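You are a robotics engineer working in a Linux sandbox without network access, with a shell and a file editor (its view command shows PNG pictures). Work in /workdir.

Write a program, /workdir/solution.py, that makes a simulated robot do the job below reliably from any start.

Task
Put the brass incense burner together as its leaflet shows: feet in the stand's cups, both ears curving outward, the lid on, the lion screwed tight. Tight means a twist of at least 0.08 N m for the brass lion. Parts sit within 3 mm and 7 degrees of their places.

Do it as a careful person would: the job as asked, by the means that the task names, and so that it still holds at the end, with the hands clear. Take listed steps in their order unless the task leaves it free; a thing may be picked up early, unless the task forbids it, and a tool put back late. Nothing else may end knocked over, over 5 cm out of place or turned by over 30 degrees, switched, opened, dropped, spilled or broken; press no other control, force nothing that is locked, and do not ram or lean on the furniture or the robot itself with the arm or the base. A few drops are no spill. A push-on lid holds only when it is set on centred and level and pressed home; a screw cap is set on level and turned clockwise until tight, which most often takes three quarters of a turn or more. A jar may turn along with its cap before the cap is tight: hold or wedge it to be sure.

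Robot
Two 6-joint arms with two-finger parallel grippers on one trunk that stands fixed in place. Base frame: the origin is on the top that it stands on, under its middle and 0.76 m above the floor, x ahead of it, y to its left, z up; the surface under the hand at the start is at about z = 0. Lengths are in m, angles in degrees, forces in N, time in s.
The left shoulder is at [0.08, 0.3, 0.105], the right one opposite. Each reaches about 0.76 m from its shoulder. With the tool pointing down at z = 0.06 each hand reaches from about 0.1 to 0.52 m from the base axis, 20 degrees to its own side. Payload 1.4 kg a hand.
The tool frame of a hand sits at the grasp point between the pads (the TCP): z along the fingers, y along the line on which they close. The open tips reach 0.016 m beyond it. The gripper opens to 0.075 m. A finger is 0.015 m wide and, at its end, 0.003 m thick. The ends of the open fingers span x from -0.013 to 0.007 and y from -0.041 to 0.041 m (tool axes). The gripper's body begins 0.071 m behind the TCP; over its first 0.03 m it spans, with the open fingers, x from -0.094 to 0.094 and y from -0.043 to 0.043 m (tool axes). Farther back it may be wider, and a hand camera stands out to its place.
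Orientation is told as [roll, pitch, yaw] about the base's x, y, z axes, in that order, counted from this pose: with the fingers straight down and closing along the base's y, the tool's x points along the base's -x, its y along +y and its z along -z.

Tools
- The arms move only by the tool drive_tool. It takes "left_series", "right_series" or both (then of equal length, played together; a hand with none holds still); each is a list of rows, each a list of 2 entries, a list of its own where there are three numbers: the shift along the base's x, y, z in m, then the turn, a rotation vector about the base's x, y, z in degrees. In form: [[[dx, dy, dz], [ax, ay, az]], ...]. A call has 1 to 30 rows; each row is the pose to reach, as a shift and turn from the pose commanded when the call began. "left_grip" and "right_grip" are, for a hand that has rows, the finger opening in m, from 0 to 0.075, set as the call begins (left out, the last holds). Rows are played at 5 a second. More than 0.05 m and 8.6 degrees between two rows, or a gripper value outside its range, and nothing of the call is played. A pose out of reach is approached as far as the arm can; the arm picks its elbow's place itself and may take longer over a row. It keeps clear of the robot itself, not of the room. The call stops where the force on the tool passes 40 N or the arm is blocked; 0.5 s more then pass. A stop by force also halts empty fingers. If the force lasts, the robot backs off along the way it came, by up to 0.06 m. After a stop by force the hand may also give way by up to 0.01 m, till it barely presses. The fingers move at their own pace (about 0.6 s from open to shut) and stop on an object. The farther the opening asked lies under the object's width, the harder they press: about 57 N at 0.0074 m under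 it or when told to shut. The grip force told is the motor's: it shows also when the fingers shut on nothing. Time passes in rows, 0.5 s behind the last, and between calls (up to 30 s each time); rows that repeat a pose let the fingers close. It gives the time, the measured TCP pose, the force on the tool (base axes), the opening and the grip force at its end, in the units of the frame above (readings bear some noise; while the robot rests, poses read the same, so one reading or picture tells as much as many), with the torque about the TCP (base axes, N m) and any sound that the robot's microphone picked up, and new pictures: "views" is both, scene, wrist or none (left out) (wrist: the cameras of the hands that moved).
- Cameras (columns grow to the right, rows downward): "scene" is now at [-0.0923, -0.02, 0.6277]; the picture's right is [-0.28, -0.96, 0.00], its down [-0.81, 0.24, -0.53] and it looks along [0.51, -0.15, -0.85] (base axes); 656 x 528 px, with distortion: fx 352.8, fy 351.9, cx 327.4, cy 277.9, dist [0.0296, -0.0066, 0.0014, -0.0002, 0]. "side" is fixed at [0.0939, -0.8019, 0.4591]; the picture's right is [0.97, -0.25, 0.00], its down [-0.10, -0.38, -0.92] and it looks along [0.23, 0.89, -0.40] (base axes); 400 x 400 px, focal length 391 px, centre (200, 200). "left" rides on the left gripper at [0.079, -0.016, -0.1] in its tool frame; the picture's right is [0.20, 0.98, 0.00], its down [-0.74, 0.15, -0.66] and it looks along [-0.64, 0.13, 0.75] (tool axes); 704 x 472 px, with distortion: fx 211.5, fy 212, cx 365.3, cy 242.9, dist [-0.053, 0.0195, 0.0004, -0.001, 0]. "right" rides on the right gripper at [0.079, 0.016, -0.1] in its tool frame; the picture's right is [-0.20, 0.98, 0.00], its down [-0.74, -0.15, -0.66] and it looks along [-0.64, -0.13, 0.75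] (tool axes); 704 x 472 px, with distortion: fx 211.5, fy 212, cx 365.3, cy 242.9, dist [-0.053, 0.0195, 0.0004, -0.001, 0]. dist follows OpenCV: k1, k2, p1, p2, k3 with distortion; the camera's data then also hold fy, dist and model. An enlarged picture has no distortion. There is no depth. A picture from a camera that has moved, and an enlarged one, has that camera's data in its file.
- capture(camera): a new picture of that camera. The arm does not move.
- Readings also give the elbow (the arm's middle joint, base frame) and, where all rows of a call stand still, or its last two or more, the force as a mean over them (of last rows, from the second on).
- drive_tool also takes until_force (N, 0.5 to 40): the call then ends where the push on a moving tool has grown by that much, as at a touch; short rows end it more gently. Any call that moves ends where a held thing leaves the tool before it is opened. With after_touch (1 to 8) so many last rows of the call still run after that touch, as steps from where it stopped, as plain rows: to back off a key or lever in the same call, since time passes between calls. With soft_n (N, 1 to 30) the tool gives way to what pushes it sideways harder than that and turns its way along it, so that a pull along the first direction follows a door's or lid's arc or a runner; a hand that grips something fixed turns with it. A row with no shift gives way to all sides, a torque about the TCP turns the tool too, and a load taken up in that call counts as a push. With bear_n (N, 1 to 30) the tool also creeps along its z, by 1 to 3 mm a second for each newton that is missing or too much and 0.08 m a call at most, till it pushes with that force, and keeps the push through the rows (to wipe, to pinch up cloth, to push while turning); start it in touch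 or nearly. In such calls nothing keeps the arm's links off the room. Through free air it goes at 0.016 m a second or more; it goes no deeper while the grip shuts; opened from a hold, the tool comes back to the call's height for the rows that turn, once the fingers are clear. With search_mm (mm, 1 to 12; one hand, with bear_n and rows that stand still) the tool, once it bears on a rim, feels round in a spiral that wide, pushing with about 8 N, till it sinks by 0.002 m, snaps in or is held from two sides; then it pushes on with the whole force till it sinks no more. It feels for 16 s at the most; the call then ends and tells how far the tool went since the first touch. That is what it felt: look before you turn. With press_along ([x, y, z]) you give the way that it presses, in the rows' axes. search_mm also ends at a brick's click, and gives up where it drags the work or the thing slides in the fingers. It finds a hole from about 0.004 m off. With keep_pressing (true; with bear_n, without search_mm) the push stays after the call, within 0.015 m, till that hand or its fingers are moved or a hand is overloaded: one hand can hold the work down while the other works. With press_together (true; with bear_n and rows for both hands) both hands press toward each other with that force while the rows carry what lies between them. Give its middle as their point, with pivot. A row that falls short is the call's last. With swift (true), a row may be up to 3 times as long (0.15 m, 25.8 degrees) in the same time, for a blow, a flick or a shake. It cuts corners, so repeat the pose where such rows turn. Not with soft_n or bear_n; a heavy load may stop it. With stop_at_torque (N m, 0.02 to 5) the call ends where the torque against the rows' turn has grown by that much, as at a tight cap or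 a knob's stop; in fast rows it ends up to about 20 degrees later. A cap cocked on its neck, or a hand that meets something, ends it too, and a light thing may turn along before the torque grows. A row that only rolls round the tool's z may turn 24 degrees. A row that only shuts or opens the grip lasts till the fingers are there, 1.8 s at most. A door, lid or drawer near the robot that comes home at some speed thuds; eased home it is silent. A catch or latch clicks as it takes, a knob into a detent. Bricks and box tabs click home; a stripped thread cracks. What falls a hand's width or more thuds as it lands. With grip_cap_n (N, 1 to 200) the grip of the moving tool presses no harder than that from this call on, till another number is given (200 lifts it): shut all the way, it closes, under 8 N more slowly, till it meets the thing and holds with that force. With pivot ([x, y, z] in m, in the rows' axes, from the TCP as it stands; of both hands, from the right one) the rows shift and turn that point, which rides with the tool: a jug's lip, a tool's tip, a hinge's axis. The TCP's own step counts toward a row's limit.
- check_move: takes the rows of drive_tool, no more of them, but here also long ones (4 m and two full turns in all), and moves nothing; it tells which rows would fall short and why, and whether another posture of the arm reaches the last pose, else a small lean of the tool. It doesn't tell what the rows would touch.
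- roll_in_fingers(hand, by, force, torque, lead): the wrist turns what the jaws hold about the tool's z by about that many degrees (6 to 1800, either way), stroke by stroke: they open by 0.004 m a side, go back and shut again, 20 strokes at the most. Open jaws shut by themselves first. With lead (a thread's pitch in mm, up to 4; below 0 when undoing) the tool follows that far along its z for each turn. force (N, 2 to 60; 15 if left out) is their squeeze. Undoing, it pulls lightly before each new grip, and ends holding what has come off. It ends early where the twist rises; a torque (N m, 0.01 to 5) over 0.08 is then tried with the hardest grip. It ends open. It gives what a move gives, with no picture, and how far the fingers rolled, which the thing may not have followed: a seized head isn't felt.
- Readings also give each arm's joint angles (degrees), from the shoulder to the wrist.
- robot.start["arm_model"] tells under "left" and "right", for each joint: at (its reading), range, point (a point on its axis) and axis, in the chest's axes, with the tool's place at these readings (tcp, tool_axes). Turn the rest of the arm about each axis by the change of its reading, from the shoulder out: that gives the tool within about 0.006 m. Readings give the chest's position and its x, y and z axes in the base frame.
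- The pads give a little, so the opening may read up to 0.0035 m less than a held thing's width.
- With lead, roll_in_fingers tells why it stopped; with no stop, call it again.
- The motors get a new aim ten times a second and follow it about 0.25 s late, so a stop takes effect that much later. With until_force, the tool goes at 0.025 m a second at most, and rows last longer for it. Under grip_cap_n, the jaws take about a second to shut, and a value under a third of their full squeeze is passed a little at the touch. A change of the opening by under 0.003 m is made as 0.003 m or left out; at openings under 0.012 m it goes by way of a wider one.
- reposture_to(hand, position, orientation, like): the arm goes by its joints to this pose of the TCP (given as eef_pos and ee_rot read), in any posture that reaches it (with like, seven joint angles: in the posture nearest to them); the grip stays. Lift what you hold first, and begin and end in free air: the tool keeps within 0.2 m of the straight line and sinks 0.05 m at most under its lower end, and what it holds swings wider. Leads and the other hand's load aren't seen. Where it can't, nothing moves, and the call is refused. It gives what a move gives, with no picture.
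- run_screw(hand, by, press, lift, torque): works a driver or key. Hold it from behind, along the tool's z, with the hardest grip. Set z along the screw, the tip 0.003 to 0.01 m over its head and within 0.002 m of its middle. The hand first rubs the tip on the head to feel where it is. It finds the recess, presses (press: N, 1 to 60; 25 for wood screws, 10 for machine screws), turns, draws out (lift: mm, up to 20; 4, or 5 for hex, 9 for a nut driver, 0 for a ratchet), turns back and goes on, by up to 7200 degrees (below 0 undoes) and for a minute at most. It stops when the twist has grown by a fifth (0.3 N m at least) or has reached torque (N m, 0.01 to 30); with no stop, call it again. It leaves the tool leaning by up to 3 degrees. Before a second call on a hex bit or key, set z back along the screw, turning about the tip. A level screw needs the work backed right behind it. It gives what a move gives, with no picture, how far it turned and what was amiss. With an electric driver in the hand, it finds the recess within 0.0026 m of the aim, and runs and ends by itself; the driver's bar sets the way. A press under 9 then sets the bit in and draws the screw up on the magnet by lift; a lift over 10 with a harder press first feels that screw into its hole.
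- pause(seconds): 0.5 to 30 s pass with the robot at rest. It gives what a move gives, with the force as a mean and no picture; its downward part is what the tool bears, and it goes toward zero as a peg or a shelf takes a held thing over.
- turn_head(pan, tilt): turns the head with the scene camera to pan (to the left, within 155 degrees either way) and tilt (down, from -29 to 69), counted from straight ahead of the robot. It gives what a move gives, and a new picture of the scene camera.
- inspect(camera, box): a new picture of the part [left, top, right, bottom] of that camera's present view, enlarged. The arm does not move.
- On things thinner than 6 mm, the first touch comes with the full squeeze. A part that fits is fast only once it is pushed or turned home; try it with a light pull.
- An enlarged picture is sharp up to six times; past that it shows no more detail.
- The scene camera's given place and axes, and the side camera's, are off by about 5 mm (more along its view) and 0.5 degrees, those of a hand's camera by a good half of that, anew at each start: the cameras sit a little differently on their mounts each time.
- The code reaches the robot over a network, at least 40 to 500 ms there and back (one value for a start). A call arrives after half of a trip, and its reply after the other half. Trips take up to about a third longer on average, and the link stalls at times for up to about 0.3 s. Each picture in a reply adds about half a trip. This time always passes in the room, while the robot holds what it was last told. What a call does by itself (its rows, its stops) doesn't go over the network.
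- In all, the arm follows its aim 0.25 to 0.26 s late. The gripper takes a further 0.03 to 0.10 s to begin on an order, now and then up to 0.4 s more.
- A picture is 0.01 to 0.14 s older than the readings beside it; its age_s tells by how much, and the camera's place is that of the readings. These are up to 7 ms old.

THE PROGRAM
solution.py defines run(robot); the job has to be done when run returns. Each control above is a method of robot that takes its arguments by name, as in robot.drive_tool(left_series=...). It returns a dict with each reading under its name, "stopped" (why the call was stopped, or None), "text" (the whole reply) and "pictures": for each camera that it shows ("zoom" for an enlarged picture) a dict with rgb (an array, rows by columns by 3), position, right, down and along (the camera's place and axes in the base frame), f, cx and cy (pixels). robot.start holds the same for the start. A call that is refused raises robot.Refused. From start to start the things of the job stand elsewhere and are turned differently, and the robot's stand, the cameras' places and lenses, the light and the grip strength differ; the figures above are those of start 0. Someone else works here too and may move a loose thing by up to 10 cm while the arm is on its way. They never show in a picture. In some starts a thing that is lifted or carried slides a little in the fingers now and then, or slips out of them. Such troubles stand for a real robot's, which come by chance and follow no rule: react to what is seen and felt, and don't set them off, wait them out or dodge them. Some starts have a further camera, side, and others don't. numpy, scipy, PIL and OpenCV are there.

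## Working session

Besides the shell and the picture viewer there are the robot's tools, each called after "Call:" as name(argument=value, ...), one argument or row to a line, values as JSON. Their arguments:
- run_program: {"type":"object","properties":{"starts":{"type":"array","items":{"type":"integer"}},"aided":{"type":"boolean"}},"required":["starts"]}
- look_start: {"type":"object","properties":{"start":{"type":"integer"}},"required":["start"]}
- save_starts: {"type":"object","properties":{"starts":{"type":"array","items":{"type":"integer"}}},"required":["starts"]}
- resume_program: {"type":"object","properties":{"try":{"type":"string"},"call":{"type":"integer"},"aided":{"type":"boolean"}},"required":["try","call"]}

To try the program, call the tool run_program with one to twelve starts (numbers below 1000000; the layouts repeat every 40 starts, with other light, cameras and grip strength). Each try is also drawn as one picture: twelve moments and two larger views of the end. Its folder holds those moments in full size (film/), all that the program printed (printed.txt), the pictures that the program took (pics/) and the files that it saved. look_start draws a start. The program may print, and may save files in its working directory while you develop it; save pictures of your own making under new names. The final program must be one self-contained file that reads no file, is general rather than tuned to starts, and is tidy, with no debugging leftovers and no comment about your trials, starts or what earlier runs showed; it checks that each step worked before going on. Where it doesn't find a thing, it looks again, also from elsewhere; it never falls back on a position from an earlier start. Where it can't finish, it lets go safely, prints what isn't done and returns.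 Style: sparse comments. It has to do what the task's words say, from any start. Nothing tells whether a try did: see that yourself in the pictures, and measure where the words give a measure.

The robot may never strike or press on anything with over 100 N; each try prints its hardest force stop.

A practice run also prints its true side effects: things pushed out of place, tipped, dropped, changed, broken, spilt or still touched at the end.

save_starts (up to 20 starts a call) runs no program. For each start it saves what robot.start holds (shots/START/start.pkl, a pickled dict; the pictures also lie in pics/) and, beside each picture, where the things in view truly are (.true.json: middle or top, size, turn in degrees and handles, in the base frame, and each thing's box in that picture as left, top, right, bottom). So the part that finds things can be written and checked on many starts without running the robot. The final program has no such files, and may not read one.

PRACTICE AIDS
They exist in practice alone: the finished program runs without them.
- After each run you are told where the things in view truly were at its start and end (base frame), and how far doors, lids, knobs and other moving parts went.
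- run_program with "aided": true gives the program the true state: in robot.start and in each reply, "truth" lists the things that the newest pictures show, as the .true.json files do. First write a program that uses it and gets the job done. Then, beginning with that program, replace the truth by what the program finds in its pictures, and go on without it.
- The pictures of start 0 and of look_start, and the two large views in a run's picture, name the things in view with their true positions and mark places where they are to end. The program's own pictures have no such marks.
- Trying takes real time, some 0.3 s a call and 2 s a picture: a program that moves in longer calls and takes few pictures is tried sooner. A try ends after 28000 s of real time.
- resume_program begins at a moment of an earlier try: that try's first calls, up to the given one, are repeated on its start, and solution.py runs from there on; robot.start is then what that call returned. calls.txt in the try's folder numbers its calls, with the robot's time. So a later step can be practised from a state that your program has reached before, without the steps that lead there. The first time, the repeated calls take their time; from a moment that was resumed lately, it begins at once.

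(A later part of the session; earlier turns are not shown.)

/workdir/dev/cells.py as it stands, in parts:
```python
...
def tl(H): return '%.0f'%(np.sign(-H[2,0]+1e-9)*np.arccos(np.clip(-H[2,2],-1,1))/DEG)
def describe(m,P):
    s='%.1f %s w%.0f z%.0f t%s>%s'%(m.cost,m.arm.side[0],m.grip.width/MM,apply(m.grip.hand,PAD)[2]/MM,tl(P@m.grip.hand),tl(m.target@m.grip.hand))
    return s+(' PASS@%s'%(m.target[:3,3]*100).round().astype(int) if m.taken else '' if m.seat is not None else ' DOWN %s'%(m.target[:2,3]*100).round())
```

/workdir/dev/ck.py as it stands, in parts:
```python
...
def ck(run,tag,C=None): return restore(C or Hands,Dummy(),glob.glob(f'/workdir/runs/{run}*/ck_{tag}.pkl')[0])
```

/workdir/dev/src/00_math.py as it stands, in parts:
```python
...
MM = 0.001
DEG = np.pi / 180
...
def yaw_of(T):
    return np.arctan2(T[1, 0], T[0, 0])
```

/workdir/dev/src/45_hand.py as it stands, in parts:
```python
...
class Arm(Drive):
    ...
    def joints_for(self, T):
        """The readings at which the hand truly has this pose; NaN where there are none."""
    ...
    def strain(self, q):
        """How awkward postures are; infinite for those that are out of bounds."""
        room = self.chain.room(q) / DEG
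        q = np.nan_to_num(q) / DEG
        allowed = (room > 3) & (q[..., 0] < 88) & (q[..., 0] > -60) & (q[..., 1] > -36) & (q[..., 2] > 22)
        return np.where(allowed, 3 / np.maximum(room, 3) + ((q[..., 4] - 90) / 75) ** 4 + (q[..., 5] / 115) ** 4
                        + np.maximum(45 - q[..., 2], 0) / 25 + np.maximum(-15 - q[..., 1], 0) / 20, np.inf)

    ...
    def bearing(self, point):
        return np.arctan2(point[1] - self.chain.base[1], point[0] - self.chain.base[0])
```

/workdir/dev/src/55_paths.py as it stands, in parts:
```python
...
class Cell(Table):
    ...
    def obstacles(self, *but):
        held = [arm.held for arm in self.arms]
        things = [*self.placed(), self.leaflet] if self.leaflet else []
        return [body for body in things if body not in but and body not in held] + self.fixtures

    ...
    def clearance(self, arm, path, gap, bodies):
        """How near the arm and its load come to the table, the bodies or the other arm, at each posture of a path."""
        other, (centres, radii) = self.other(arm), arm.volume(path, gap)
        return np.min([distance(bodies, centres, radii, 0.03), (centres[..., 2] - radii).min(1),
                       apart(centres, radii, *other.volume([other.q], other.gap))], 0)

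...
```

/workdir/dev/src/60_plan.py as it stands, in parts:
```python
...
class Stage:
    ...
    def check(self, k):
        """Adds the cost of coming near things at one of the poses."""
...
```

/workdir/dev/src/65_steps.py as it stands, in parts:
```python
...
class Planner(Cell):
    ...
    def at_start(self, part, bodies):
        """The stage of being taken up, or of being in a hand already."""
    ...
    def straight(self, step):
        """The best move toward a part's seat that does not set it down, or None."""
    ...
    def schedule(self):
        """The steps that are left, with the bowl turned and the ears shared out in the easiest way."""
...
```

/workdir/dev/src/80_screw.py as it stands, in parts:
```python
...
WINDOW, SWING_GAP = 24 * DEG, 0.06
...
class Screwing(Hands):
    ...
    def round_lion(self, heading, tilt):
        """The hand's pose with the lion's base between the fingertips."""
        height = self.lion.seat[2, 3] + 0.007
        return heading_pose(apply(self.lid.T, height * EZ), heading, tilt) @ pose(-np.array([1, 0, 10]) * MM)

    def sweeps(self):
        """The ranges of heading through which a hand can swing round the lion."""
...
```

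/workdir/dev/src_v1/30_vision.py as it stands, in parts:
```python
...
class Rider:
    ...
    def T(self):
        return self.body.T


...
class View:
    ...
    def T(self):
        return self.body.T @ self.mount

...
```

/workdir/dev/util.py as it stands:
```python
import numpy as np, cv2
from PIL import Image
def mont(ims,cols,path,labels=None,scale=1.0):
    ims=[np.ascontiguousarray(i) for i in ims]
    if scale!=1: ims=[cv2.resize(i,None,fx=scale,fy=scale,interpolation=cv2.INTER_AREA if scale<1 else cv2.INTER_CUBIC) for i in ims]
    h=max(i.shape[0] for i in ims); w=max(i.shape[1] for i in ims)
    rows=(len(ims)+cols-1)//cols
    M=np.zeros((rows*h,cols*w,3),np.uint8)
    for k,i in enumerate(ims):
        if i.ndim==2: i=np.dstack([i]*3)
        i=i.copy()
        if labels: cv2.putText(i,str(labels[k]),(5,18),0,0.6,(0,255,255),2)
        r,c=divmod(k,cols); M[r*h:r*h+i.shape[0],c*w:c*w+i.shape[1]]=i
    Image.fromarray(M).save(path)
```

View /tmp/m.png

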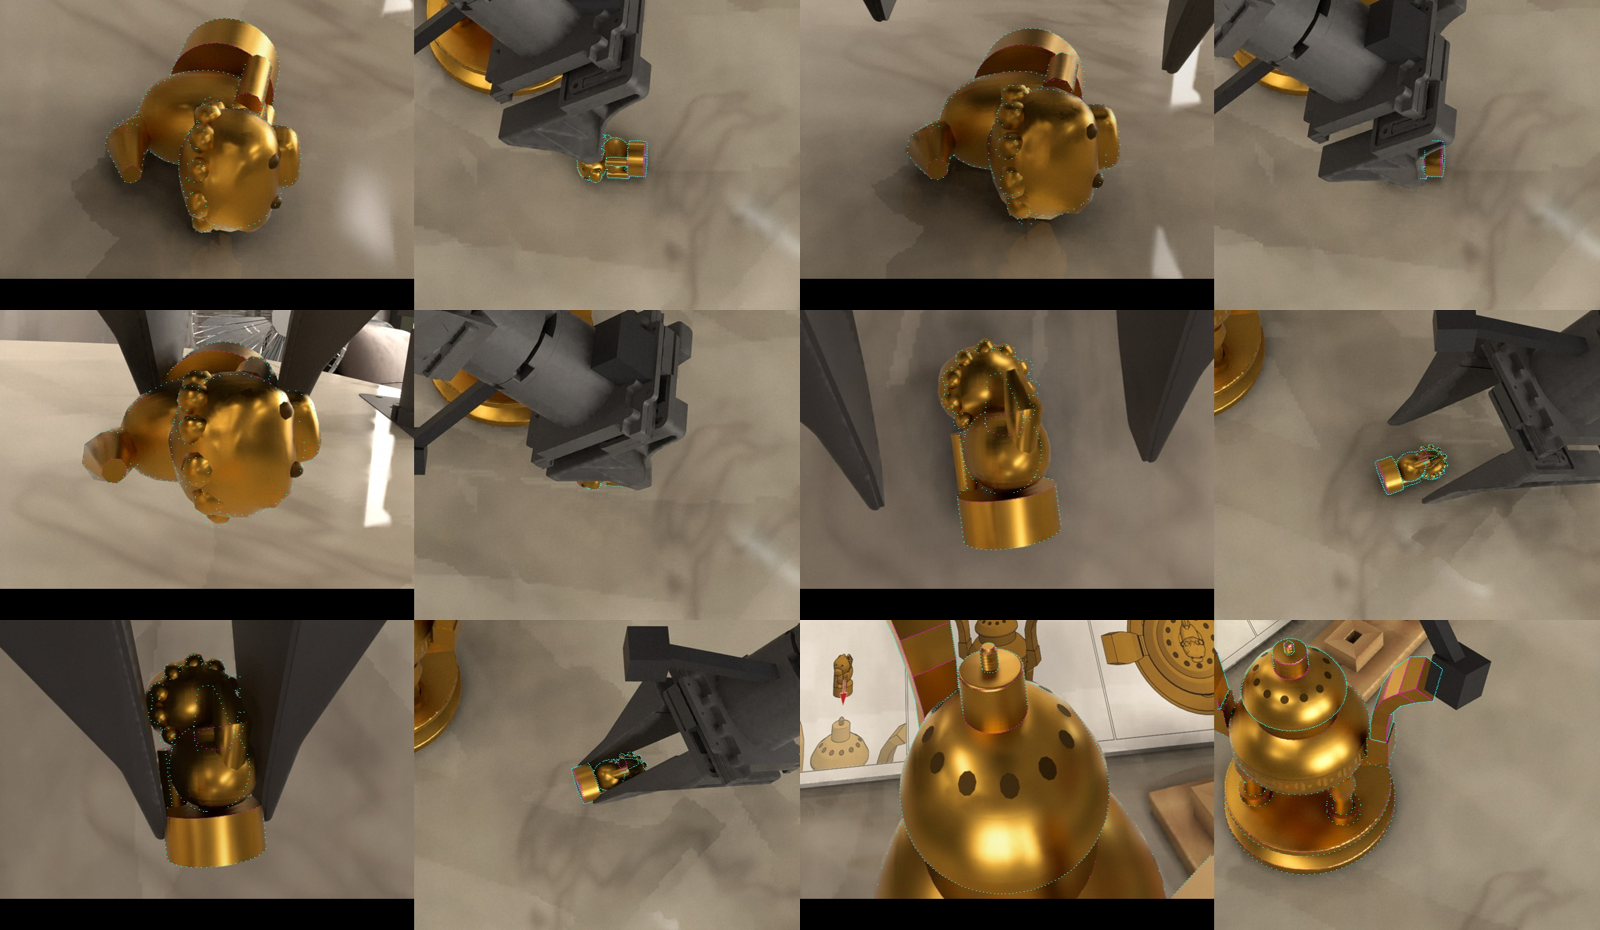

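```bash
cd /workdir/runs/024_start14 && grep -v ' look .* ok x1' log.txt | grep -v 'overview\|checkpoint' | cut -c1-170 | awk '/stroke/{printf "%s |", $0; next} /lion head/{printf " h%s y%s v%s g%s;", $4,$6,$8,$10; if(prev~/stroke/) printf "\n"; prev=$0; next} {print} {prev=$0}' | sed 's/; *\([0-9]*\)   stroke/\n\1 stroke/g' | head -120
```

```text
  61 MOVE lion 5.3 r w24 z11 t28>28 DOWN [39.  8.] 3s
  98   grasp lion gap 22.3 of 24.0
 102 put_down right
 138 MOVE bowl 0.4 r w58 z98 t36>36 1s
 166   grasp bowl gap 57.3 of 58.0
 170 seat right
 194   align [-0.2  0.2 -0.1  0.2 -0.3  0.7]
 208   lower True [-0.6  0.6  0.1  0.1  0.  -0.1]
 217   sit bowl True [ 0.5  0.3  0.1 -0.  -0.  -0.2]
 230 MOVE ear 0.2 l w30 z57 t48>52 0s
 258   grasp ear gap 28.8 of 30.0
 258 draw_out left
 279 seat left
 309   align [-0.2 -0.6 -1.1  0.7  0.2 -0.4]
 330   lower True [ 0.7 -0.2  0.   0.3 -0.2 -0.3]
 339   sit ear True [-0.3  0.3  1.4 -0.2 -2.2  0. ]
 347 MOVE ear 0.2 r w30 z57 t31>36 0s
 372   grasp ear gap 28.8 of 30.0
 372 draw_out right
 393 seat right
 417   align [-0.2 -0.7 -0.2  0.4 -0.   0.2]
 437   lower True [ 0.2  0.4  0.3  0.1 -0.1 -0.2]
 446   sit ear True [ 0.4 -0.2  0.5  0.   2.6  0.1]
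 455 MOVE lid 0.2 r w22 z38 t36>36 0s
 480   grasp lid gap 20.8 of 21.6
 484 seat right
 518   align [-0.6  0.1  0.3  0.4  0.1  0.2]
 531   lower True [ 0.3  0.2  0.3 -0.   0.2 -0.1]
 540   sit lid True [ 0.1 -0.5  0.1  0.  -0.  -0. ]
 549 MOVE lion 5.4 r w24 z11 t20>20 DOWN [ 36. -14.] 2s
 579   grasp lion gap 22.6 of 24.0
 583 put_down right
 615 MOVE lion 0.2 r w24 z11 t36>36 0s
 638   grasp lion gap 22.9 of 24.0
 642 seat right
 663   align [-0.7 -0.4 -0.4 -0.2 -0.   0.4]
 677   lower True [ 0.3  0.3  0.3  0.4 -0.2 -0.2]
 695 enter left t30 -136..-10
 h-67 y-26 v-5.8 g3.24; h-67 y-27 v-6.7 g3.20; h-101 y-26 v-6.2 g3.44; h-136 y-26 v-6.3 g3.50; h-92 y-26 v-5.9 g3.49
755 stroke 44 push 4 | h-136 y-69 v11.2 g3.50; 755 leave left t30 -136..-10
 776 enter right t30 13..133
 h67 y-67 v12.5 g3.24; h67 y-68 v12.4 g3.18; h40 y-68 v12.2 g3.24; h13 y-67 v13.2 g3.35; h47 y-68 v11.7 g3.09
826 stroke 33 push 4 | h13 y-99 v11.3 g3.20; 826 leave right t30 13..133
 844 enter left t30 -136..-10
 h-67 y-99 v11.3 g2.87; h-67 y-98 v11.9 g3.12; h-101 y-97 v12.1 g3.46; h-136 y-98 v11.5 g3.35; h-41 y-99 v10.8 g3.08; h-10 y-98 v11.6 g3.12
906 stroke 126 push 4 | h-136 y137 v6.6 g3.04; h-109 y138 v7.5 g3.09
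933 stroke 27 push 4 | h-136 y112 v12.3 g2.92; 933 leave left t30 -136..-10
 952 enter right t30 13..133
 h67 y112 v12.4 g2.67; h67 y112 v12.2 g2.79; h40 y113 v12.9 g2.58; h13 y113 v14.3 g2.65; h47 y112 v12.7 g2.56
1005 stroke 34 push 4 | h13 y81 v11.7 g2.80;1005 leave right t30 13..133
1023 enter left t30 -136..-10
 h-67 y79 v10.2 g2.43; h-67 y79 v10.2 g2.65; h-101 y80 v10.2 g2.67; h-136 y81 v11.6 g2.91; h-41 y80 v11.5 g2.44; h-10 y80 v11.3 g2.87
1087 stroke 126 push 4 | h-136 y-45 v5.2 g2.56; h-111 y-45 v5.5 g2.52
1111 stroke 24 push 4 | h-136 y-68 v13.3 g2.45;1111 leave left t30 -136..-10
1130 enter right t30 13..133
 h67 y-67 v14.4 g2.30; h67 y-67 v14.4 g2.11; h40 y-67 v14.0 g2.30; h13 y-67 v-14.6 g2.11; h47 y-67 v14.3 g2.13
1179 stroke 34 push 4 | h13 y-99 v12.8 g2.19;1179 leave right t30 13..133
1199 enter left t30 -136..-10
 h-67 y-98 v13.3 g2.14; h-67 y-98 v13.6 g1.95; h-101 y-97 v14.0 g2.23; h-136 y-98 v13.0 g2.29; h-41 y-98 v13.6 g1.64; h-10 y-97 v13.8 g2.26
1259 stroke 126 push 4 | h-136 y137 v8.6 g1.96; h-109 y138 v9.1 g2.12
1284 stroke 27 push 4 | h-136 y112 v13.7 g2.01;1284 leave left t30 -136..-10
1302 enter right t30 13..133
 h67 y112 v13.3 g1.71; h67 y112 v13.3 g1.73; h40 y112 v13.7 g1.47; h13 y113 v14.7 g1.79; h47 y112 v13.7 g1.68
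1352 stroke 33 push 4 | h13 y82 v14.2 g1.85;1352 leave right t30 13..133
1369 enter left t30 -136..-10
 h-67 y81 v13.7 g1.77; h-67 y81 v12.9 g1.46; h-101 y81 v13.1 g1.59; h-136 y82 v14.4 g1.79; h-41 y81 v14.2 g1.23; h-10 y81 v13.6 g1.77
1435 stroke 126 push 4 | h-136 y-44 v9.4 g1.55; h-110 y-43 v9.9 g1.52
1457 stroke 26 push 4 | h-136 y-68 v-14.5 g1.41;1457 leave left t30 -136..-10
1475 enter right t30 13..133
 h67 y-67 v-14.0 g1.29; h67 y-67 v-13.6 g1.10; h40 y-67 v-13.4 g1.04; h13 y-67 v-13.0 g1.18; h47 y-67 v-14.1 g1.06
1525 stroke 34 push 4 | h13 y-99 v-14.8 g1.39;1525 leave right t30 13..133
1546 enter left t30 -136..-10
 h-67 y-98 v-14.2 g1.27; h-67 y-97 v-13.4 g0.90; h-101 y-96 v-13.0 g1.24; h-136 y-98 v-14.9 g1.37; h-41 y-98 v-13.8 g1.22; h-10 y-97 v-13.1 g1.26
1609 stroke 126 push 4 | h-136 y139 v12.2 g1.05; h-107 y139 v12.4 g1.11
1636 stroke 29 push 4 | h-136 y112 v-14.4 g0.95;1636 leave left t30 -136..-10
1655 enter right t30 13..133
 h67 y112 v-14.1 g0.77; h67 y112 v-14.2 g0.50; h40 y113 v-13.3 g0.47; h13 y113 v-13.2 g0.75; h47 y113 v-13.5 g0.51
1707 stroke 33 push 13 | h13 y81 v14.6 g0.78;1707 leave right t30 13..133
1725 enter left t30 -136..-10
 h-67 y80 v13.2 g0.76; h-67 y80 v13.3 g0.70; h-101 y80 v13.0 g0.54; h-136 y81 v14.3 g0.71; h-41 y81 v14.9 g0.28; h-10 y81 v14.4 g0.61
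1778 stroke 47 push 13 | h-57 y32 v-4.6 g0.50; h-34 y33 v-3.1 g0.61
1798 stroke 47 push 13 | h-81 y-12 v11.1 g0.33; h-78 y-13 v10.7 g0.35
1821 stroke 47 push 13 | h-125 y-58 v-6.5 g0.71;1821 leave left t30 -136..-10
1838 enter right t30 13..133
 h67 y-56 v-5.2 g0.44; h67 y-56 v-5.2 g0.40; h40 y-57 v-6.5 g-0.01; h13 y-57 v-5.2 g0.45; h57 y-57 v-5.8 g0.28
1886 stroke 44 push 13 | h13 y-98 v-6.3 g0.38;1886 leave right t30 13..133
1904 enter left t30 -136..-10
 h-67 y-98 v-5.6 g0.34; h-67 y-97 v-4.6 g0.24; h-101 y-96 v-4.1 g0.27; h-136 y-96 v-4.2 g0.50; h-41 y-97 v-4.7 g0.43; h-10 y-96 v-4.2 g0.51
1963 stroke 47 push 13 |1963 TROUBLE the lion is not where it was expected @ look<look<watch_lion<g<screw
1963  look 164 l FAIL x2 lion:0.36/-1.00 lid:0.61/0.75 bowl:0.42/0.56 ear:0.76/0.83 ear:0.78/0.87 hand [-0.5 -0.4 -0.1  0.   0.1 -0.2] subj [0. 0. 0. 0.] 1.3s
1963 withdraw
1986 enter left t30 -136..-10
2006 TROUBLE the lion is not where it was expected @ look<look<watch_lion<g<enter
2006  look 165 l FAIL x2 lion:0.40/0.27 lid:0.63/0.78 bowl:0.47/0.56 ear:0.75/0.78 ear:0.57/0.85 hand [-0.1 -1.  -1.6  0.2  0.1 -0.7] subj [0. 0. 0. 0.] 1.4s
2006 withdraw
2026 enter right t30 -7..137
 h71 y-142 v8.4 g0.55; h71 y-139 v11.0 g0.62; h32 y-134 v-14.4 g0.35; h-7 y-128 v-7.3 g0.49; h101 y-125 v-5.0 g0.52; h137 y-125 v-4.7 g0.51
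2102 stroke 47 push 13 | h90 y-172 v11.7 g0.31; h122 y-170 v14.4 g0.60
2129 stroke 47 push 13 | h75 y145 v-14.1 g0.53; h79 y151 v-8.3 g0.30
2154 stroke 47 push 13 | h32 y103 v-5.8 g0.26;2154 leave right t30 -7..137
2171 END calls 922 cpu 187 []
```

```bash
cd /workdir/runs/024_start1 && sed -n '255,275p;296,318p' calls.txt | cut -c1-200
```

```text
255 436.9 s drive_tool
256 437.0 s inspect
257 437.1 s inspect
258 439.9 s drive_tool
259 440.0 s inspect
260 440.1 s inspect
261 442.9 s drive_tool
262 444.4 s drive_tool
263 446.0 s drive_tool
264 447.6 s drive_tool
265 449.0 s drive_tool
266 452.7 s drive_tool
267 452.8 s inspect
268 452.8 s inspect
269 461.6 s drive_tool
270 462.3 s reposture_to
271 463.7 s drive_tool
272 464.6 s drive_tool
273 466.0 s drive_tool
274 467.4 s drive_tool
275 471.1 s drive_tool
296 505.0 s inspect
297 512.7 s drive_tool
298 517.6 s drive_tool
299 517.7 s inspect
300 517.8 s inspect
301 520.0 s drive_tool
302 521.0 s drive_tool
303 522.3 s drive_tool
304 525.2 s drive_tool
305 532.1 s drive_tool
306 534.6 s drive_tool
307 534.7 s inspect
308 534.8 s inspect
309 534.9 s inspect
310 535.0 s inspect
311 537.6 s drive_tool
312 538.3 s reposture_to
313 539.7 s drive_tool
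314 540.7 s drive_tool
315 542.0 s drive_tool
316 543.4 s drive_tool
317 547.4 s drive_tool
318 549.6 s drive_tool
```

```bash
cd /workdir/dev && cat src/30_vision.py; cat ck.py lib.py
```

```text
# ---------------------------------------------------------------- fitting meshes to pictures

class Body:
    """A rigid thing: its pose, where it is expected before a fit, and the covariance of that."""

    def __init__(self, T, shape=None, spread=None):
        self.shape = shape
        self.expect(T, spread)

    def expect(self, T, spread):
        self.T, self.expected, self.doubt = T, T, spread


class Rider:
    """A shape that goes wherever a body goes."""

    def __init__(self, body, shape):
        self.body, self.shape = body, shape

    @property
    def T(self):
        return self.body.T


def doubt(xy, z, tilt, yaw):
    return np.diag([xy * MM, xy * MM, z * MM, tilt * DEG, tilt * DEG, yaw * DEG]) ** 2


def camera_pose(picture):
    axes = np.array([picture["right"], picture["down"], picture["along"]]).T
    return pose(picture["position"], Rotation.from_matrix(axes).as_matrix())


def brassiness(rgb):
    red, green, blue = np.moveaxis(rgb, -1, 0)
    return (np.minimum(red, 1.5 * green) - blue) / (red + blue + 12)


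def likeness(rgb, tone):
    """How well colours suit a material, from 0 to 1."""
    warmth = brassiness(rgb)
    if tone == "dark":
        return np.clip((190 - rgb.max(-1)) / 90, 0, 1) * np.clip((0.3 - warmth) / 0.15, 0, 1)
    return np.clip((warmth - 0.2) / (0.3 if tone == "brass" else 0.1), 0, 1)


class View:
    """An undistorted picture from a camera that rides on a body."""

    def __init__(self, picture, body, mount=None):
        self.body, self.mount = body, np.eye(4) if mount is None else mount
        self.f = np.array([picture["f"], picture.get("fy", picture["f"])])
        self.centre = np.array([picture["cx"], picture["cy"]]) - 0.5
        self.lens = picture.get("dist")
        self.matrix = np.array([[self.f[0], 0, self.centre[0]], [0, self.f[1], self.centre[1]], [0, 0, 1]])
        self.rgb = np.asarray(picture["rgb"])
        if self.lens is not None:
            self.rgb = cv2.undistort(self.rgb, self.matrix, np.array(self.lens, float))
        self.size = np.array(self.rgb.shape[1::-1])
        self.blurred = {}

    @property
    def T(self):
        return self.body.T @ self.mount

    def project(self, points):
        p = apply(inv(self.T), points)
        return p[..., :2] / np.maximum(p[..., 2:], 1e-3) * self.f + self.centre

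    def rays(self, pixels):
        xy = (np.asarray(pixels, float) - self.centre) / self.f
        return np.concatenate([xy, np.ones_like(xy[..., :1])], -1) @ self.T[:3, :3].T

    def on_level(self, pixels, height):
        rays, eye = self.rays(pixels), self.T[:3, 3]
        return eye + rays * (height - eye[2]) / np.minimum(rays[..., 2:], -1e-3)

    def inside(self, pixels, margin=0):
        return ((pixels > margin) & (pixels < self.size - 1 - margin)).all(-1)

    def smooth(self, scale):
        if scale not in self.blurred:
            self.blurred[scale] = cv2.GaussianBlur(self.rgb.astype(np.float32), (0, 0), 0.6 * scale)
        return self.blurred[scale]

    def hidden(self, points, bodies):
        """Which of these points lie behind one of the bodies."""
        eye = self.T[:3, 3]
        covered = np.zeros(len(points), bool)
        for body in bodies:
            back, shape = inv(body.T), body.shape
            local_eye = apply(back, eye)
            rays = apply(back, points) - local_eye
            near = np.flatnonzero(~covered & (np.linalg.norm(
                np.cross(unit(rays), shape.middle - local_eye), axis=1) < shape.radius))
            if not len(near):
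                continue
            reach = ((shape.quads[:, 0] - local_eye) * shape.normals).sum(1)
            front = reach < 0
            quads, rays = shape.quads[front] - local_eye, rays[near]
            walls = unit(np.cross(quads, np.roll(quads, -1, 1)) * 1e6).astype(np.float32)
            probe = rays.astype(np.float32)
            i, j = np.nonzero((probe @ walls[:, 0].T <= 0) & (probe @ walls[:, 2].T <= 0))
            hit = ((probe[i] * walls[j, 1]).sum(1) <= 0) & ((probe[i] * walls[j, 3]).sum(1) <= 0)
            i, j = i[hit], j[hit]
            share = reach[front][j] / np.minimum((rays[i] * shape.normals[front][j]).sum(1), -1e-12)
            covered[near[i[(1 - share) * np.linalg.norm(rays[i], axis=1) > 0.5 * MM]]] = True
        return covered

    def contour(self, body, blockers, count=260):
        """Visible outline and crease points of a body: places, picture normals, outline flags, sources."""
        shape, eye = body.shape, apply(inv(body.T), self.T[:3, 3])
        ray = unit(shape.edges.mean(1) - eye)
        facing = (shape.sides * ray[:, None]).sum(2) < 0
        outline = facing[:, 0] != facing[:, 1]
        index = np.flatnonzero(outline | (shape.sharp & facing[:, 0]))
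        normal = np.cross(shape.edges[index, 1] - shape.edges[index, 0], ray[index])
        length = np.cumsum(np.linalg.norm(normal, axis=1))
        step = np.interp((np.arange(2 * count) + 0.5) * length[-1] / (2 * count),
                         np.r_[0, length], np.arange(len(index) + 1))
        index, normal, share = index[step.astype(int)], unit(normal[step.astype(int)]), step[:, None] % 1
        outward = unit(shape.sides[index].sum(1))
        normal *= np.where((normal * outward).sum(1) < 0, -1, 1)[:, None]
        local = shape.edges[index, 0] * (1 - share) + shape.edges[index, 1] * share
        points = apply(body.T, local)
        keep = np.flatnonzero(self.inside(self.project(points), 4))
        lifted = local + 0.15 * MM * np.where(outline[index, None], normal, outward)
        keep = keep[~self.hidden(apply(body.T, lifted[keep]), blockers)]
        across = unit((normal[keep] @ body.T[:3, :3].T @ self.T[:3, :3])[:, :2])
        return points[keep], across, outline[index[keep]], (index[keep], share[keep])

    def edges_near(self, pixels, across, outline, span, tone):
        """The four likeliest edges on each point's normal: offsets in pixels and strengths."""
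        scale = max(1, int(round(span / 9)))
        reach = int(np.ceil(span / scale)) + 4
        steps = np.arange(-reach, reach + 1) * scale
        line = pixels[:, None] + steps[:, None] * across[:, None]
        along = across[:, None, ::-1] * [1, -1] * 1.5 * scale
        colour = sum(cv2.remap(self.smooth(scale), (line + k * along).astype(np.float32), None,
                               cv2.INTER_LINEAR, borderMode=cv2.BORDER_REPLICATE) for k in (-1, 0, 1)) / 3
        slope = np.linalg.norm(np.gradient(colour, axis=1), axis=2)
        suits = likeness(colour, tone)

        def at(values, k):
            return values[:, 3 + k:values.shape[1] - 3 + k]

        before, here, after = at(slope, -1), at(slope, 0), at(slope, 1)
        ridge = np.maximum(here - np.minimum(at(slope, -3), at(slope, 3)) - 0.7, 0)
        strength = ridge / (ridge + 0.04 * (at(colour.max(2), 0) + 40))
        inner, outer = at(suits, -2), at(suits, 2)
        strength *= np.where(outline[:, None], 0.45 * inner + 0.55 * np.maximum(inner - outer, 0),
                             0.45 * np.minimum(inner, outer))
        strength *= (here > before) & (here >= after)
        place = steps[3:-3] + scale * np.clip(
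            0.5 * (after - before) / np.maximum(2 * here - before - after, 1e-6), -0.5, 0.5)
        best = np.argsort(-strength, 1)[:, :4]
        return np.take_along_axis(place, best, 1), np.take_along_axis(strength, best, 1)


class Match:
    """The edges found near one body's contour in one view."""

    def __init__(self, view, body, blockers, span):
        self.view, self.body = view, body
        self.points, across, self.outline, self.source = view.contour(body, blockers)
        self.valid = len(self.points) >= 12
        if not self.valid:
            return
        T = view.T
        p = apply(inv(T), self.points)
        self.pixels, self.across = view.project(self.points), across
        self.pull = (np.c_[across, -(across * p[:, :2] / p[:, 2:]).sum(1)] * view.f[0] / p[:, 2:]) @ T[:3, :3].T
        self.per_mm = np.median(view.f[0] / p[:, 2]) * MM
        self.span = max(span * self.per_mm, 2.5)
        self.grain = max(0.7, 0.2 * self.per_mm)
        self.places, self.strengths = view.edges_near(self.pixels, across, self.outline, self.span, body.shape.tone)

    def jacobian(self, free):
        J = np.zeros((len(self.points), 6 * len(free)))
        for body, sign in ((self.body, 1), (self.view.body, -1)):
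            if body in free:
                k = 6 * free.index(body)
                J[:, k:k + 6] += sign * np.c_[self.pull, np.cross(self.points - body.T[:3, 3], self.pull)]
        return J

    def targets(self, moved, width):
        """Where each point is drawn to and how firmly."""
        width = max(width * self.span, self.grain)
        like = self.strengths * np.exp(-0.5 * ((self.places - moved[:, None]) / width) ** 2)
        total = like.sum(1) + 1e-9
        return (like * self.places).sum(1) / total, total / (total + 0.25) * 0.25 / width ** 2

    def support(self):
        """How much of the contour lies on an edge, from 0 to 1."""
        near = np.exp(-0.5 * (self.places / (1.5 * self.grain)) ** 2)
        return (np.minimum(self.strengths / 0.2, 1) * near).max(1).sum() / (len(near) + 8)


def fit(views, bodies, free, blockers=(), spans=(5, 2.5, 1.2, 1.2), links=()):
    """Moves the free bodies till the meshes lie on the pictures' edges. Returns each body's support per view.

    A link (body, carrier, relative pose, doubt) keeps a body near its place on another."""
    blockers = [*bodies, *(b for b in blockers if b not in bodies)]
    for span in spans:
        matches = [m for m in (Match(v, b, blockers, span) for v in views for b in bodies) if m.valid]
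        jacobians = [m.jacobian(free) for m in matches]
        firm = block_diag(*(np.linalg.inv(body.doubt) for body in free))
        wanted = firm @ np.concatenate([offset(body.expected, body.T) for body in free])
        for body, carrier, relative, slack in links:
            rows = np.zeros((6, 6 * len(free)))
            i, j = 6 * free.index(body), 6 * free.index(carrier)
            rows[:, i:i + 6], rows[:, j:j + 6] = np.eye(6), -lever(body.T[:3, 3] - carrier.T[:3, 3])
            weighted = rows.T @ np.linalg.inv(slack)
            firm, wanted = firm + weighted @ rows, wanted + weighted @ offset(carrier.T @ relative, body.T)
        step = np.zeros(6 * len(free))
        for width in np.geomspace(0.6, 0.15, 14):
            A, b = firm.copy(), wanted.copy()
            for match, J in zip(matches, jacobians):
                goal, weight = match.targets(J @ step, width)
                A += (J.T * weight) @ J
                b += J.T @ (weight * goal)
            step = np.linalg.solve(A, b)
        for k, body in enumerate(free):
            body.T = nudge(body.T, step[6 * k:6 * k + 6])
    left = np.linalg.inv(firm + 0.3 * (A - firm))
    for k, body in enumerate(free):
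        body.doubt_left = left[6 * k:6 * k + 6, 6 * k:6 * k + 6]
    return {(v, b): m.support() for v in views for b in bodies for m in [Match(v, b, blockers, 1)] if m.valid}


def aim(view, bodies, blockers, degrees):
    """Swings a camera so that the bodies' outlines fall on the edges of the brass in its picture."""
    found = [view.contour(body, [*bodies, *blockers], 100) for body in bodies]
    points, across, outline = (np.concatenate([f[k] for f in found]) for k in range(3))
    if outline.sum() < 20:
        return
    T, across = view.T, across[outline]
    local = apply(inv(T), points[outline])
    gap = max(2, int(view.f[0] * 0.5 * DEG))
    brass = likeness(view.smooth(gap), "brass")
    grid = np.arange(-degrees, degrees + 0.1, 0.5) * DEG
    swings = np.array([(a, b, 0) for a in grid for b in grid])
    p = local @ Rotation.from_rotvec(swings).as_matrix()
    pixels = p[..., :2] / p[..., 2:] * view.f + view.centre
    inner, outer = (cv2.remap(brass, (pixels + k * gap * across).astype(np.float32), None, cv2.INTER_LINEAR,
                              borderMode=cv2.BORDER_REPLICATE) for k in (-1, 1))
    best = swings[np.argmax((inner - 0.8 * outer).mean(1) - 0.05 * (swings ** 2).sum(1) / grid[0] ** 2)]
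    view.body.T = T @ pose(axes=rot(best)) @ inv(view.mount)
from lib import *
import os
os.chdir('/tmp')
for f in sorted(glob.glob('/workdir/dev/src/[4-8]*.py'))+['/workdir/dev/exp/dbg.py']: exec(compile(open(f).read(),f,'exec'))
def log(*a): print(*a)
class Dummy: Refused=Exception; start=None
def ck(run,tag,C=None): return restore(C or Hands,Dummy(),glob.glob(f'/workdir/runs/{run}*/ck_{tag}.pkl')[0])
import sys,glob,json,pickle,time
sys.path.insert(0,'/workdir/dev')
from util import *
for f in sorted(glob.glob('/workdir/dev/src/[0-3]*.py')): exec(compile(open(f).read(),f,'exec'))
np.set_printoptions(precision=2,suppress=True,linewidth=180)
U=np.r_[[MM]*3,[DEG]*3]
def load(run,n):
    f=glob.glob(f'/workdir/runs/{run}*/pics/{n:03d}_*.png')[0]
    p=json.load(open(f[:-4]+'.json')); p['rgb']=np.array(Image.open(f).convert('RGB')); return p
def draw(view,bodies,blockers=(),k=1,col=(0,255,255),count=500,crop=None,flip=False):
    im=cv2.resize(view.rgb,None,fx=k,fy=k,interpolation=cv2.INTER_CUBIC) if k!=1 else view.rgb.copy()
    allp=[]
    for b in bodies:
        P,a,o,_=view.contour(b,list(bodies)+list(blockers),count)
        uv=(view.project(P)+0.5)*k-0.5; allp.append(uv)
        for (u,v),oo in zip(uv,o): im[int(round(v)),int(round(u))]=col if oo else (255,0,255); im[int(round(v)),min(int(round(u))+1,im.shape[1]-1)]=col if oo else (255,0,255)
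    if crop is not None and sum(map(len,allp)):
        uv=np.vstack(allp); lo=np.maximum(uv.min(0)-crop,0).astype(int); hi=(uv.max(0)+crop).astype(int)
        im=im[lo[1]:hi[1],lo[0]:hi[0]]
    return im[::-1,::-1] if flip else im
def rectify(view,T,x,y,ppm=6,grid=5):
    xs=np.arange(x[0]*ppm,x[1]*ppm)/ppm; ys=np.arange(y[1]*ppm,y[0]*ppm,-1)/ppm
    X,Y=np.meshgrid(xs,ys); uv=view.project(apply(T,np.dstack([X,Y,0*X])*MM))
    im=cv2.remap(view.rgb,uv.astype(np.float32),None,cv2.INTER_CUBIC)
    im=np.clip(im.astype(float)*1.3,0,255).astype(np.uint8)
    for a in range(int(np.ceil(x[0]/grid))*grid,x[1],grid):
        for b in range(int(np.ceil(y[0]/grid))*grid,y[1],grid):
            cv2.circle(im,(int((a-x[0])*ppm),int((y[1]-b)*ppm)),1 if (a%10 or b%10) else 2,(0,255,255) if a and b else (255,0,0),-1)
        if a%10==0: cv2.putText(im,str(a),(int((a-x[0])*ppm)-8,im.shape[0]-4),0,0.4,(255,255,255),1)
    for b in range(int(np.ceil(y[0]/10))*10,y[1],10): cv2.putText(im,str(b),(2,int((y[1]-b)*ppm)+4),0,0.4,(255,255,255),1)
    return im
def surveys(pat='01[12]'):
    for f in sorted(glob.glob(f'/workdir/runs/{pat}*/survey.pkl')):
        n=int(f.split('/')[3].split('start')[1]); d=pickle.load(open(f,'rb'))
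        d['truth']=json.load(open(f'/workdir/shots/{n%40}/pics/000_scene.true.json'))['things']; d['n']=n
        yield d
```

```bash
cd /workdir/dev && grep -n 'checkpoint\|MOVE' ../runs/024_start14/log.txt | cut -c1-100 | tail -12; cat > t35.py <<'E'
from cells import *
c=ck('024_start14','09',Job)
print([ (a.side,a.q/DEG) for a in c.arms], c.lion.middle)
for s in c.sweeps(): print(s.arm.side,np.round(np.array(s[1:])/DEG))
c=ck('024_start14','07',Job)
st=c.schedule()[0]; print(st.part.kind, st.part.T, c.straight(st) and describe(c.straight(st),st.part.T))
S=c.at_start(st.part,st.bodies); print(np.isfinite(S.costs).sum(2)); S.check(0); print(np.isfinite(S.costs).sum(2), S.costs.min(2))
print([(p.kind,p.middle/MM) for p in c.parts])
E
export OMP_NUM_THREADS=1 OPENBLAS_NUM_THREADS=1; python3 t35.py
```

```text
32: 230 MOVE ear 0.2 l w30 z57 t48>52 0s
49: 347 checkpoint 04 call 153
50: 347 MOVE ear 0.2 r w30 z57 t31>36 0s
66: 455 checkpoint 05 call 207
67: 455 MOVE lid 0.2 r w22 z38 t36>36 0s
82: 549 checkpoint 06 call 252
83: 549 MOVE lion 5.4 r w24 z11 t20>20 DOWN [ 36. -14.] 2s
92: 615 checkpoint 07 call 282
93: 615 MOVE lion 0.2 r w24 z11 t36>36 0s
106: 695 checkpoint 08 call 321
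382:1986 checkpoint 09 call 845
388:2026 checkpoint 10 call 859
[('left', array([-50.3, -30.8, 100.8,  74.5,  89.7,  -0.3])), ('right', array([-49.6, -30.2, 100.3,  74.4,  90.3,   0.3]))] [0.2 0.  0.2]
left [  30. -136.  -10.  -64.]
left [  37. -136.  -16.  -70.]
left [  44. -136.  -19.  -70.]
left [  51. -133.  -22.  -70.]
left [  58. -133.  -22.  -82.]
right [ 30.  14. 137.  71.]
right [ 37.  20. 137.  74.]
right [ 44.  23. 137.  77.]
right [ 51.  23. 137.  77.]
right [ 58.  23. 134.  77.]
lion [[ 0.3  1.  -0.   0.4]
 [-1.   0.3  0.  -0.1]
 [ 0.   0.   1.  -0. ]
 [ 0.   0.   0.   1. ]] 0.2 r w24 z11 t36>36
[[ 66]
 [107]]
[[ 5]
 [24]] [[0.3]
 [0.1]]
[('stand', array([206.2,   4.4,  17.2])), ('bowl', array([205.7,   5. ,  78.7])), ('lid', array([205.7,   5.2, 149.7])), ('block', array([485.1, -43.4,  14. ])), ('ear', array([187.4,  75.1, 128.6])), ('ear', array([223.6, -65.3, 128.8])), ('lion', array([ 360.2, -139.9,   23.5]))]
```

```bash
cd /workdir/dev && cat > t35.py <<'E'
from cells import *
c=ck('024_start14','06',Job)
st=c.schedule()[0]; print(st.part.kind, st.part.T[:3,3]/MM, c.straight(st) and describe(c.straight(st),st.part.T))
S=c.at_start(st.part,st.bodies); print(np.isfinite(S.costs).sum(2)); S.check(0); print(np.isfinite(S.costs).sum(2), S.costs.min(2))
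print([(p.kind,p.middle/MM) for p in c.parts], c.leaflet.T[:3,3])
for a in range(2):
  for n in np.flatnonzero(np.isfinite(S.costs[a,0])): print(a,S.costs[a,0,n],tl(st.part.T@S.grips.hand[n]), yaw_of(st.part.T@S.grips.hand[n])/DEG)
c=ck('024_start14','08',Job)
for arm in c.arms:
  for tilt in (30,44):
    hs=arm.bearing(c.lion.middle)+np.radians(np.arange(-96,97,6))
    P=np.array([arm.joints_for(c.round_lion(h,tilt*DEG)) for h in hs]); ok=np.isfinite(arm.strain(P))
    print(arm.side,tilt); 
    for h,q,o in zip(hs,P,ok):
        if abs(h-hs[16])>50*DEG and abs(h-hs[16])<85*DEG: print('  %.0f'%(h/DEG),q/DEG,o,c.clearance(arm,[q],SWING_GAP,c.obstacles(c.lion,c.lid))/MM if o else '')
print(arm.chain.limits/DEG)
E
export OMP_NUM_THREADS=1 OPENBLAS_NUM_THREADS=1; python3 t35.py
```

```text
lion [391.2  81.6  -0.9] None
[[197]
 [ 80]]
[[28]
 [ 3]] [[0.2]
 [0.1]]
[('stand', array([206.2,   4.4,  17.2])), ('bowl', array([205.7,   5. ,  78.7])), ('lid', array([205.7,   5.2, 149.6])), ('block', array([484.9, -43.3,  14.1])), ('ear', array([187.5,  75.1, 128.5])), ('ear', array([223.6, -65.3, 128.8])), ('lion', array([391.2,  81.7,  22.8]))] [0.5 0.1 0. ]
0 0.8130134584302886 4 41.195846735021725
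0 0.6757735690297009 -4 41.22706551373231
0 0.5802881587128664 -12 41.25885291425642
0 0.8121617307821032 -20 41.29254163208706
0 0.36748647307814425 20 -138.70745836791295
0 0.3285942805335263 12 -138.7411470857436
0 0.3192512712171578 4 -138.7729344862677
0 0.34481595342880633 -4 -138.80415326497828
0 2.1246048819883567 12 53.179557547446294
0 0.5629970844490109 4 53.20107970902961
0 0.48599235186678824 -4 53.222145007485864
0 0.4291670233444409 -12 53.2435898433928
0 0.4092038203266761 -20 53.266312812066964
0 0.5904884835011395 20 -126.73368718793303
0 0.4974989393307394 12 -126.7564101566072
0 0.43833111975505534 4 -126.77785499251414
0 0.9713895781996478 -4 -126.7989202909704
0 0.9810056027351323 -28 65.24970293005372
0 2.907772116626318 -4 -114.79314311367177
0 3.20406678811036 -4 -162.81204003322023
0 0.2330024651231553 20 -150.68464232725975
0 0.22347854749057078 12 -150.7278384366595
0 0.24804315148341277 4 -150.7685855072912
0 1.6315690914916254 -4 -150.808593138516
0 1.818981673033174 4 29.191406861483994
0 1.233134859485297 -4 29.231414492708808
0 1.0210661113056967 -12 29.272161563340486
0 0.8847261591893547 -20 29.31535767274025
1 0.13414094995618372 20 -138.70745836791295
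1 0.130287481000085 20 -126.73368718793303
1 0.4385656929100189 20 -150.68464232725975
left 30
  -148 [ 53.1  14.7  74.4  92.1  56.5 -93.1] False 
  -142 [ 53.1  12.5  77.1  88.1  56.5 -86.1] False 
  -136 [ 53.3  10.3  79.8  84.2  57.  -79. ] True [30.]
  -130 [ 53.5   8.2  82.3  80.4  57.8 -71.9] True [30.]
  -124 [ 53.8   6.2  84.7  76.7  59.  -64.8] True [30.]
  -118 [ 54.3   4.4  86.9  73.3  60.6 -57.7] True [30.]
  -10 [ 69.4   5.4  85.4  74.5 112.2  58.4] True [5.1]
  -4 [ 69.8   7.3  83.   77.9 113.6  65.3] True [3.6]
  2 [ 70.    9.4  80.6  81.6 114.7  72.2] True [8.2]
  8 [ 70.2  11.5  77.9  85.4 115.4  79.1] False 
  14 [ 70.3  13.7  75.2  89.3 115.8  86. ] False 
  20 [ 70.2  15.9  72.4  93.1 115.7  92.8] False 
left 44
  -148 [  46.    17.1   75.7   96.4   43.5 -103.6] False 
  -142 [ 45.8  13.4  80.2  90.2  42.9 -95.6] False 
  -136 [ 45.8   9.7  84.6  83.8  42.8 -87.2] True [30.]
  -130 [ 46.    6.   88.8  77.5  43.3 -78.6] True [30.]
  -124 [ 46.4   2.4  92.9  71.3  44.5 -70. ] True [30.]
  -118 [ 47.   -0.9  96.6  65.4  46.4 -61.5] True [30.]
  -10 [ 76.7  -0.1  95.1  66.6 126.2  62.6] True [-4.2]
  -4 [ 77.2   3.3  91.2  72.4 128.   70.8] True [-6.7]
  2 [ 77.5   6.9  87.1  78.5 129.1  79.1] True [-1.6]
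  8 [ 77.7  10.5  82.8  84.7 129.6  87.4] True [5.3]
  14 [ 77.6  14.2  78.3  90.9 129.4  95.4] False 
  20 [ 77.4  17.9  73.8  97.  128.8 103.1] False 
right 30
  -20 [ 72.   16.4  70.8  93.5 118.4  93.2] False 
  -14 [ 72.   14.   73.9  89.2 118.4  86.3] False 
  -8 [ 71.9  11.7  76.9  85.  117.9  79.3] False 
  -2 [ 71.7   9.4  79.8  80.9 117.1  72.3] True [9.7]
  4 [ 71.4   7.3  82.5  77.  115.9  65.3] True [5.]
  10 [ 71.    5.3  85.   73.4 114.3  58.4] True [3.6]
  118 [ 56.3   5.4  85.   73.7  61.9 -57.1] True [30.]
  124 [ 55.9   7.4  82.5  77.4  60.4 -64.1] True [30.]
  130 [ 55.6   9.6  79.8  81.3  59.2 -71.1] True [30.]
  136 [ 55.4  11.8  76.9  85.4  58.5 -78.2] False 
  142 [ 55.3  14.2  73.9  89.7  58.1 -85.3] False 
  148 [ 55.3  16.6  70.8  93.9  58.  -92.2] False 
right 44
  -20 [ 78.9  18.4  72.2  97.2 131.9 103.1] False 
  -14 [ 79.1  14.4  77.4  90.5 132.5  95.1] False 
  -8 [ 79.1  10.4  82.3  83.6 132.5  86.8] True [6.9]
  -2 [ 78.9   6.5  87.1  76.9 131.8  78.3] True [-0.2]
  4 [ 78.5   2.8  91.5  70.3 130.5  69.9] True [-5.2]
  10 [ 77.9  -0.7  95.6  64.2 128.5  61.6] True [-5.9]
  118 [ 49.3  -0.2  95.3  64.9  47.6 -60.4] True [30.]
  124 [ 48.7   3.3  91.2  71.2  45.7 -68.8] True [30.]
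  130 [ 48.4   7.1  86.7  77.8  44.5 -77.3] True [30.]
  136 [ 48.2  11.   81.9  84.7  44.  -85.9] True [30.]
  142 [ 48.2  15.   76.9  91.6  44.1 -94.3] False 
  148 [  48.4   19.    71.7   98.3   44.7 -102.3] False 
[[-148.  173.]
 [ -88.  118.]
 [   2.  175.]
 [ -88.   88.]
 [   2.  178.]
 [-118.  118.]]
```

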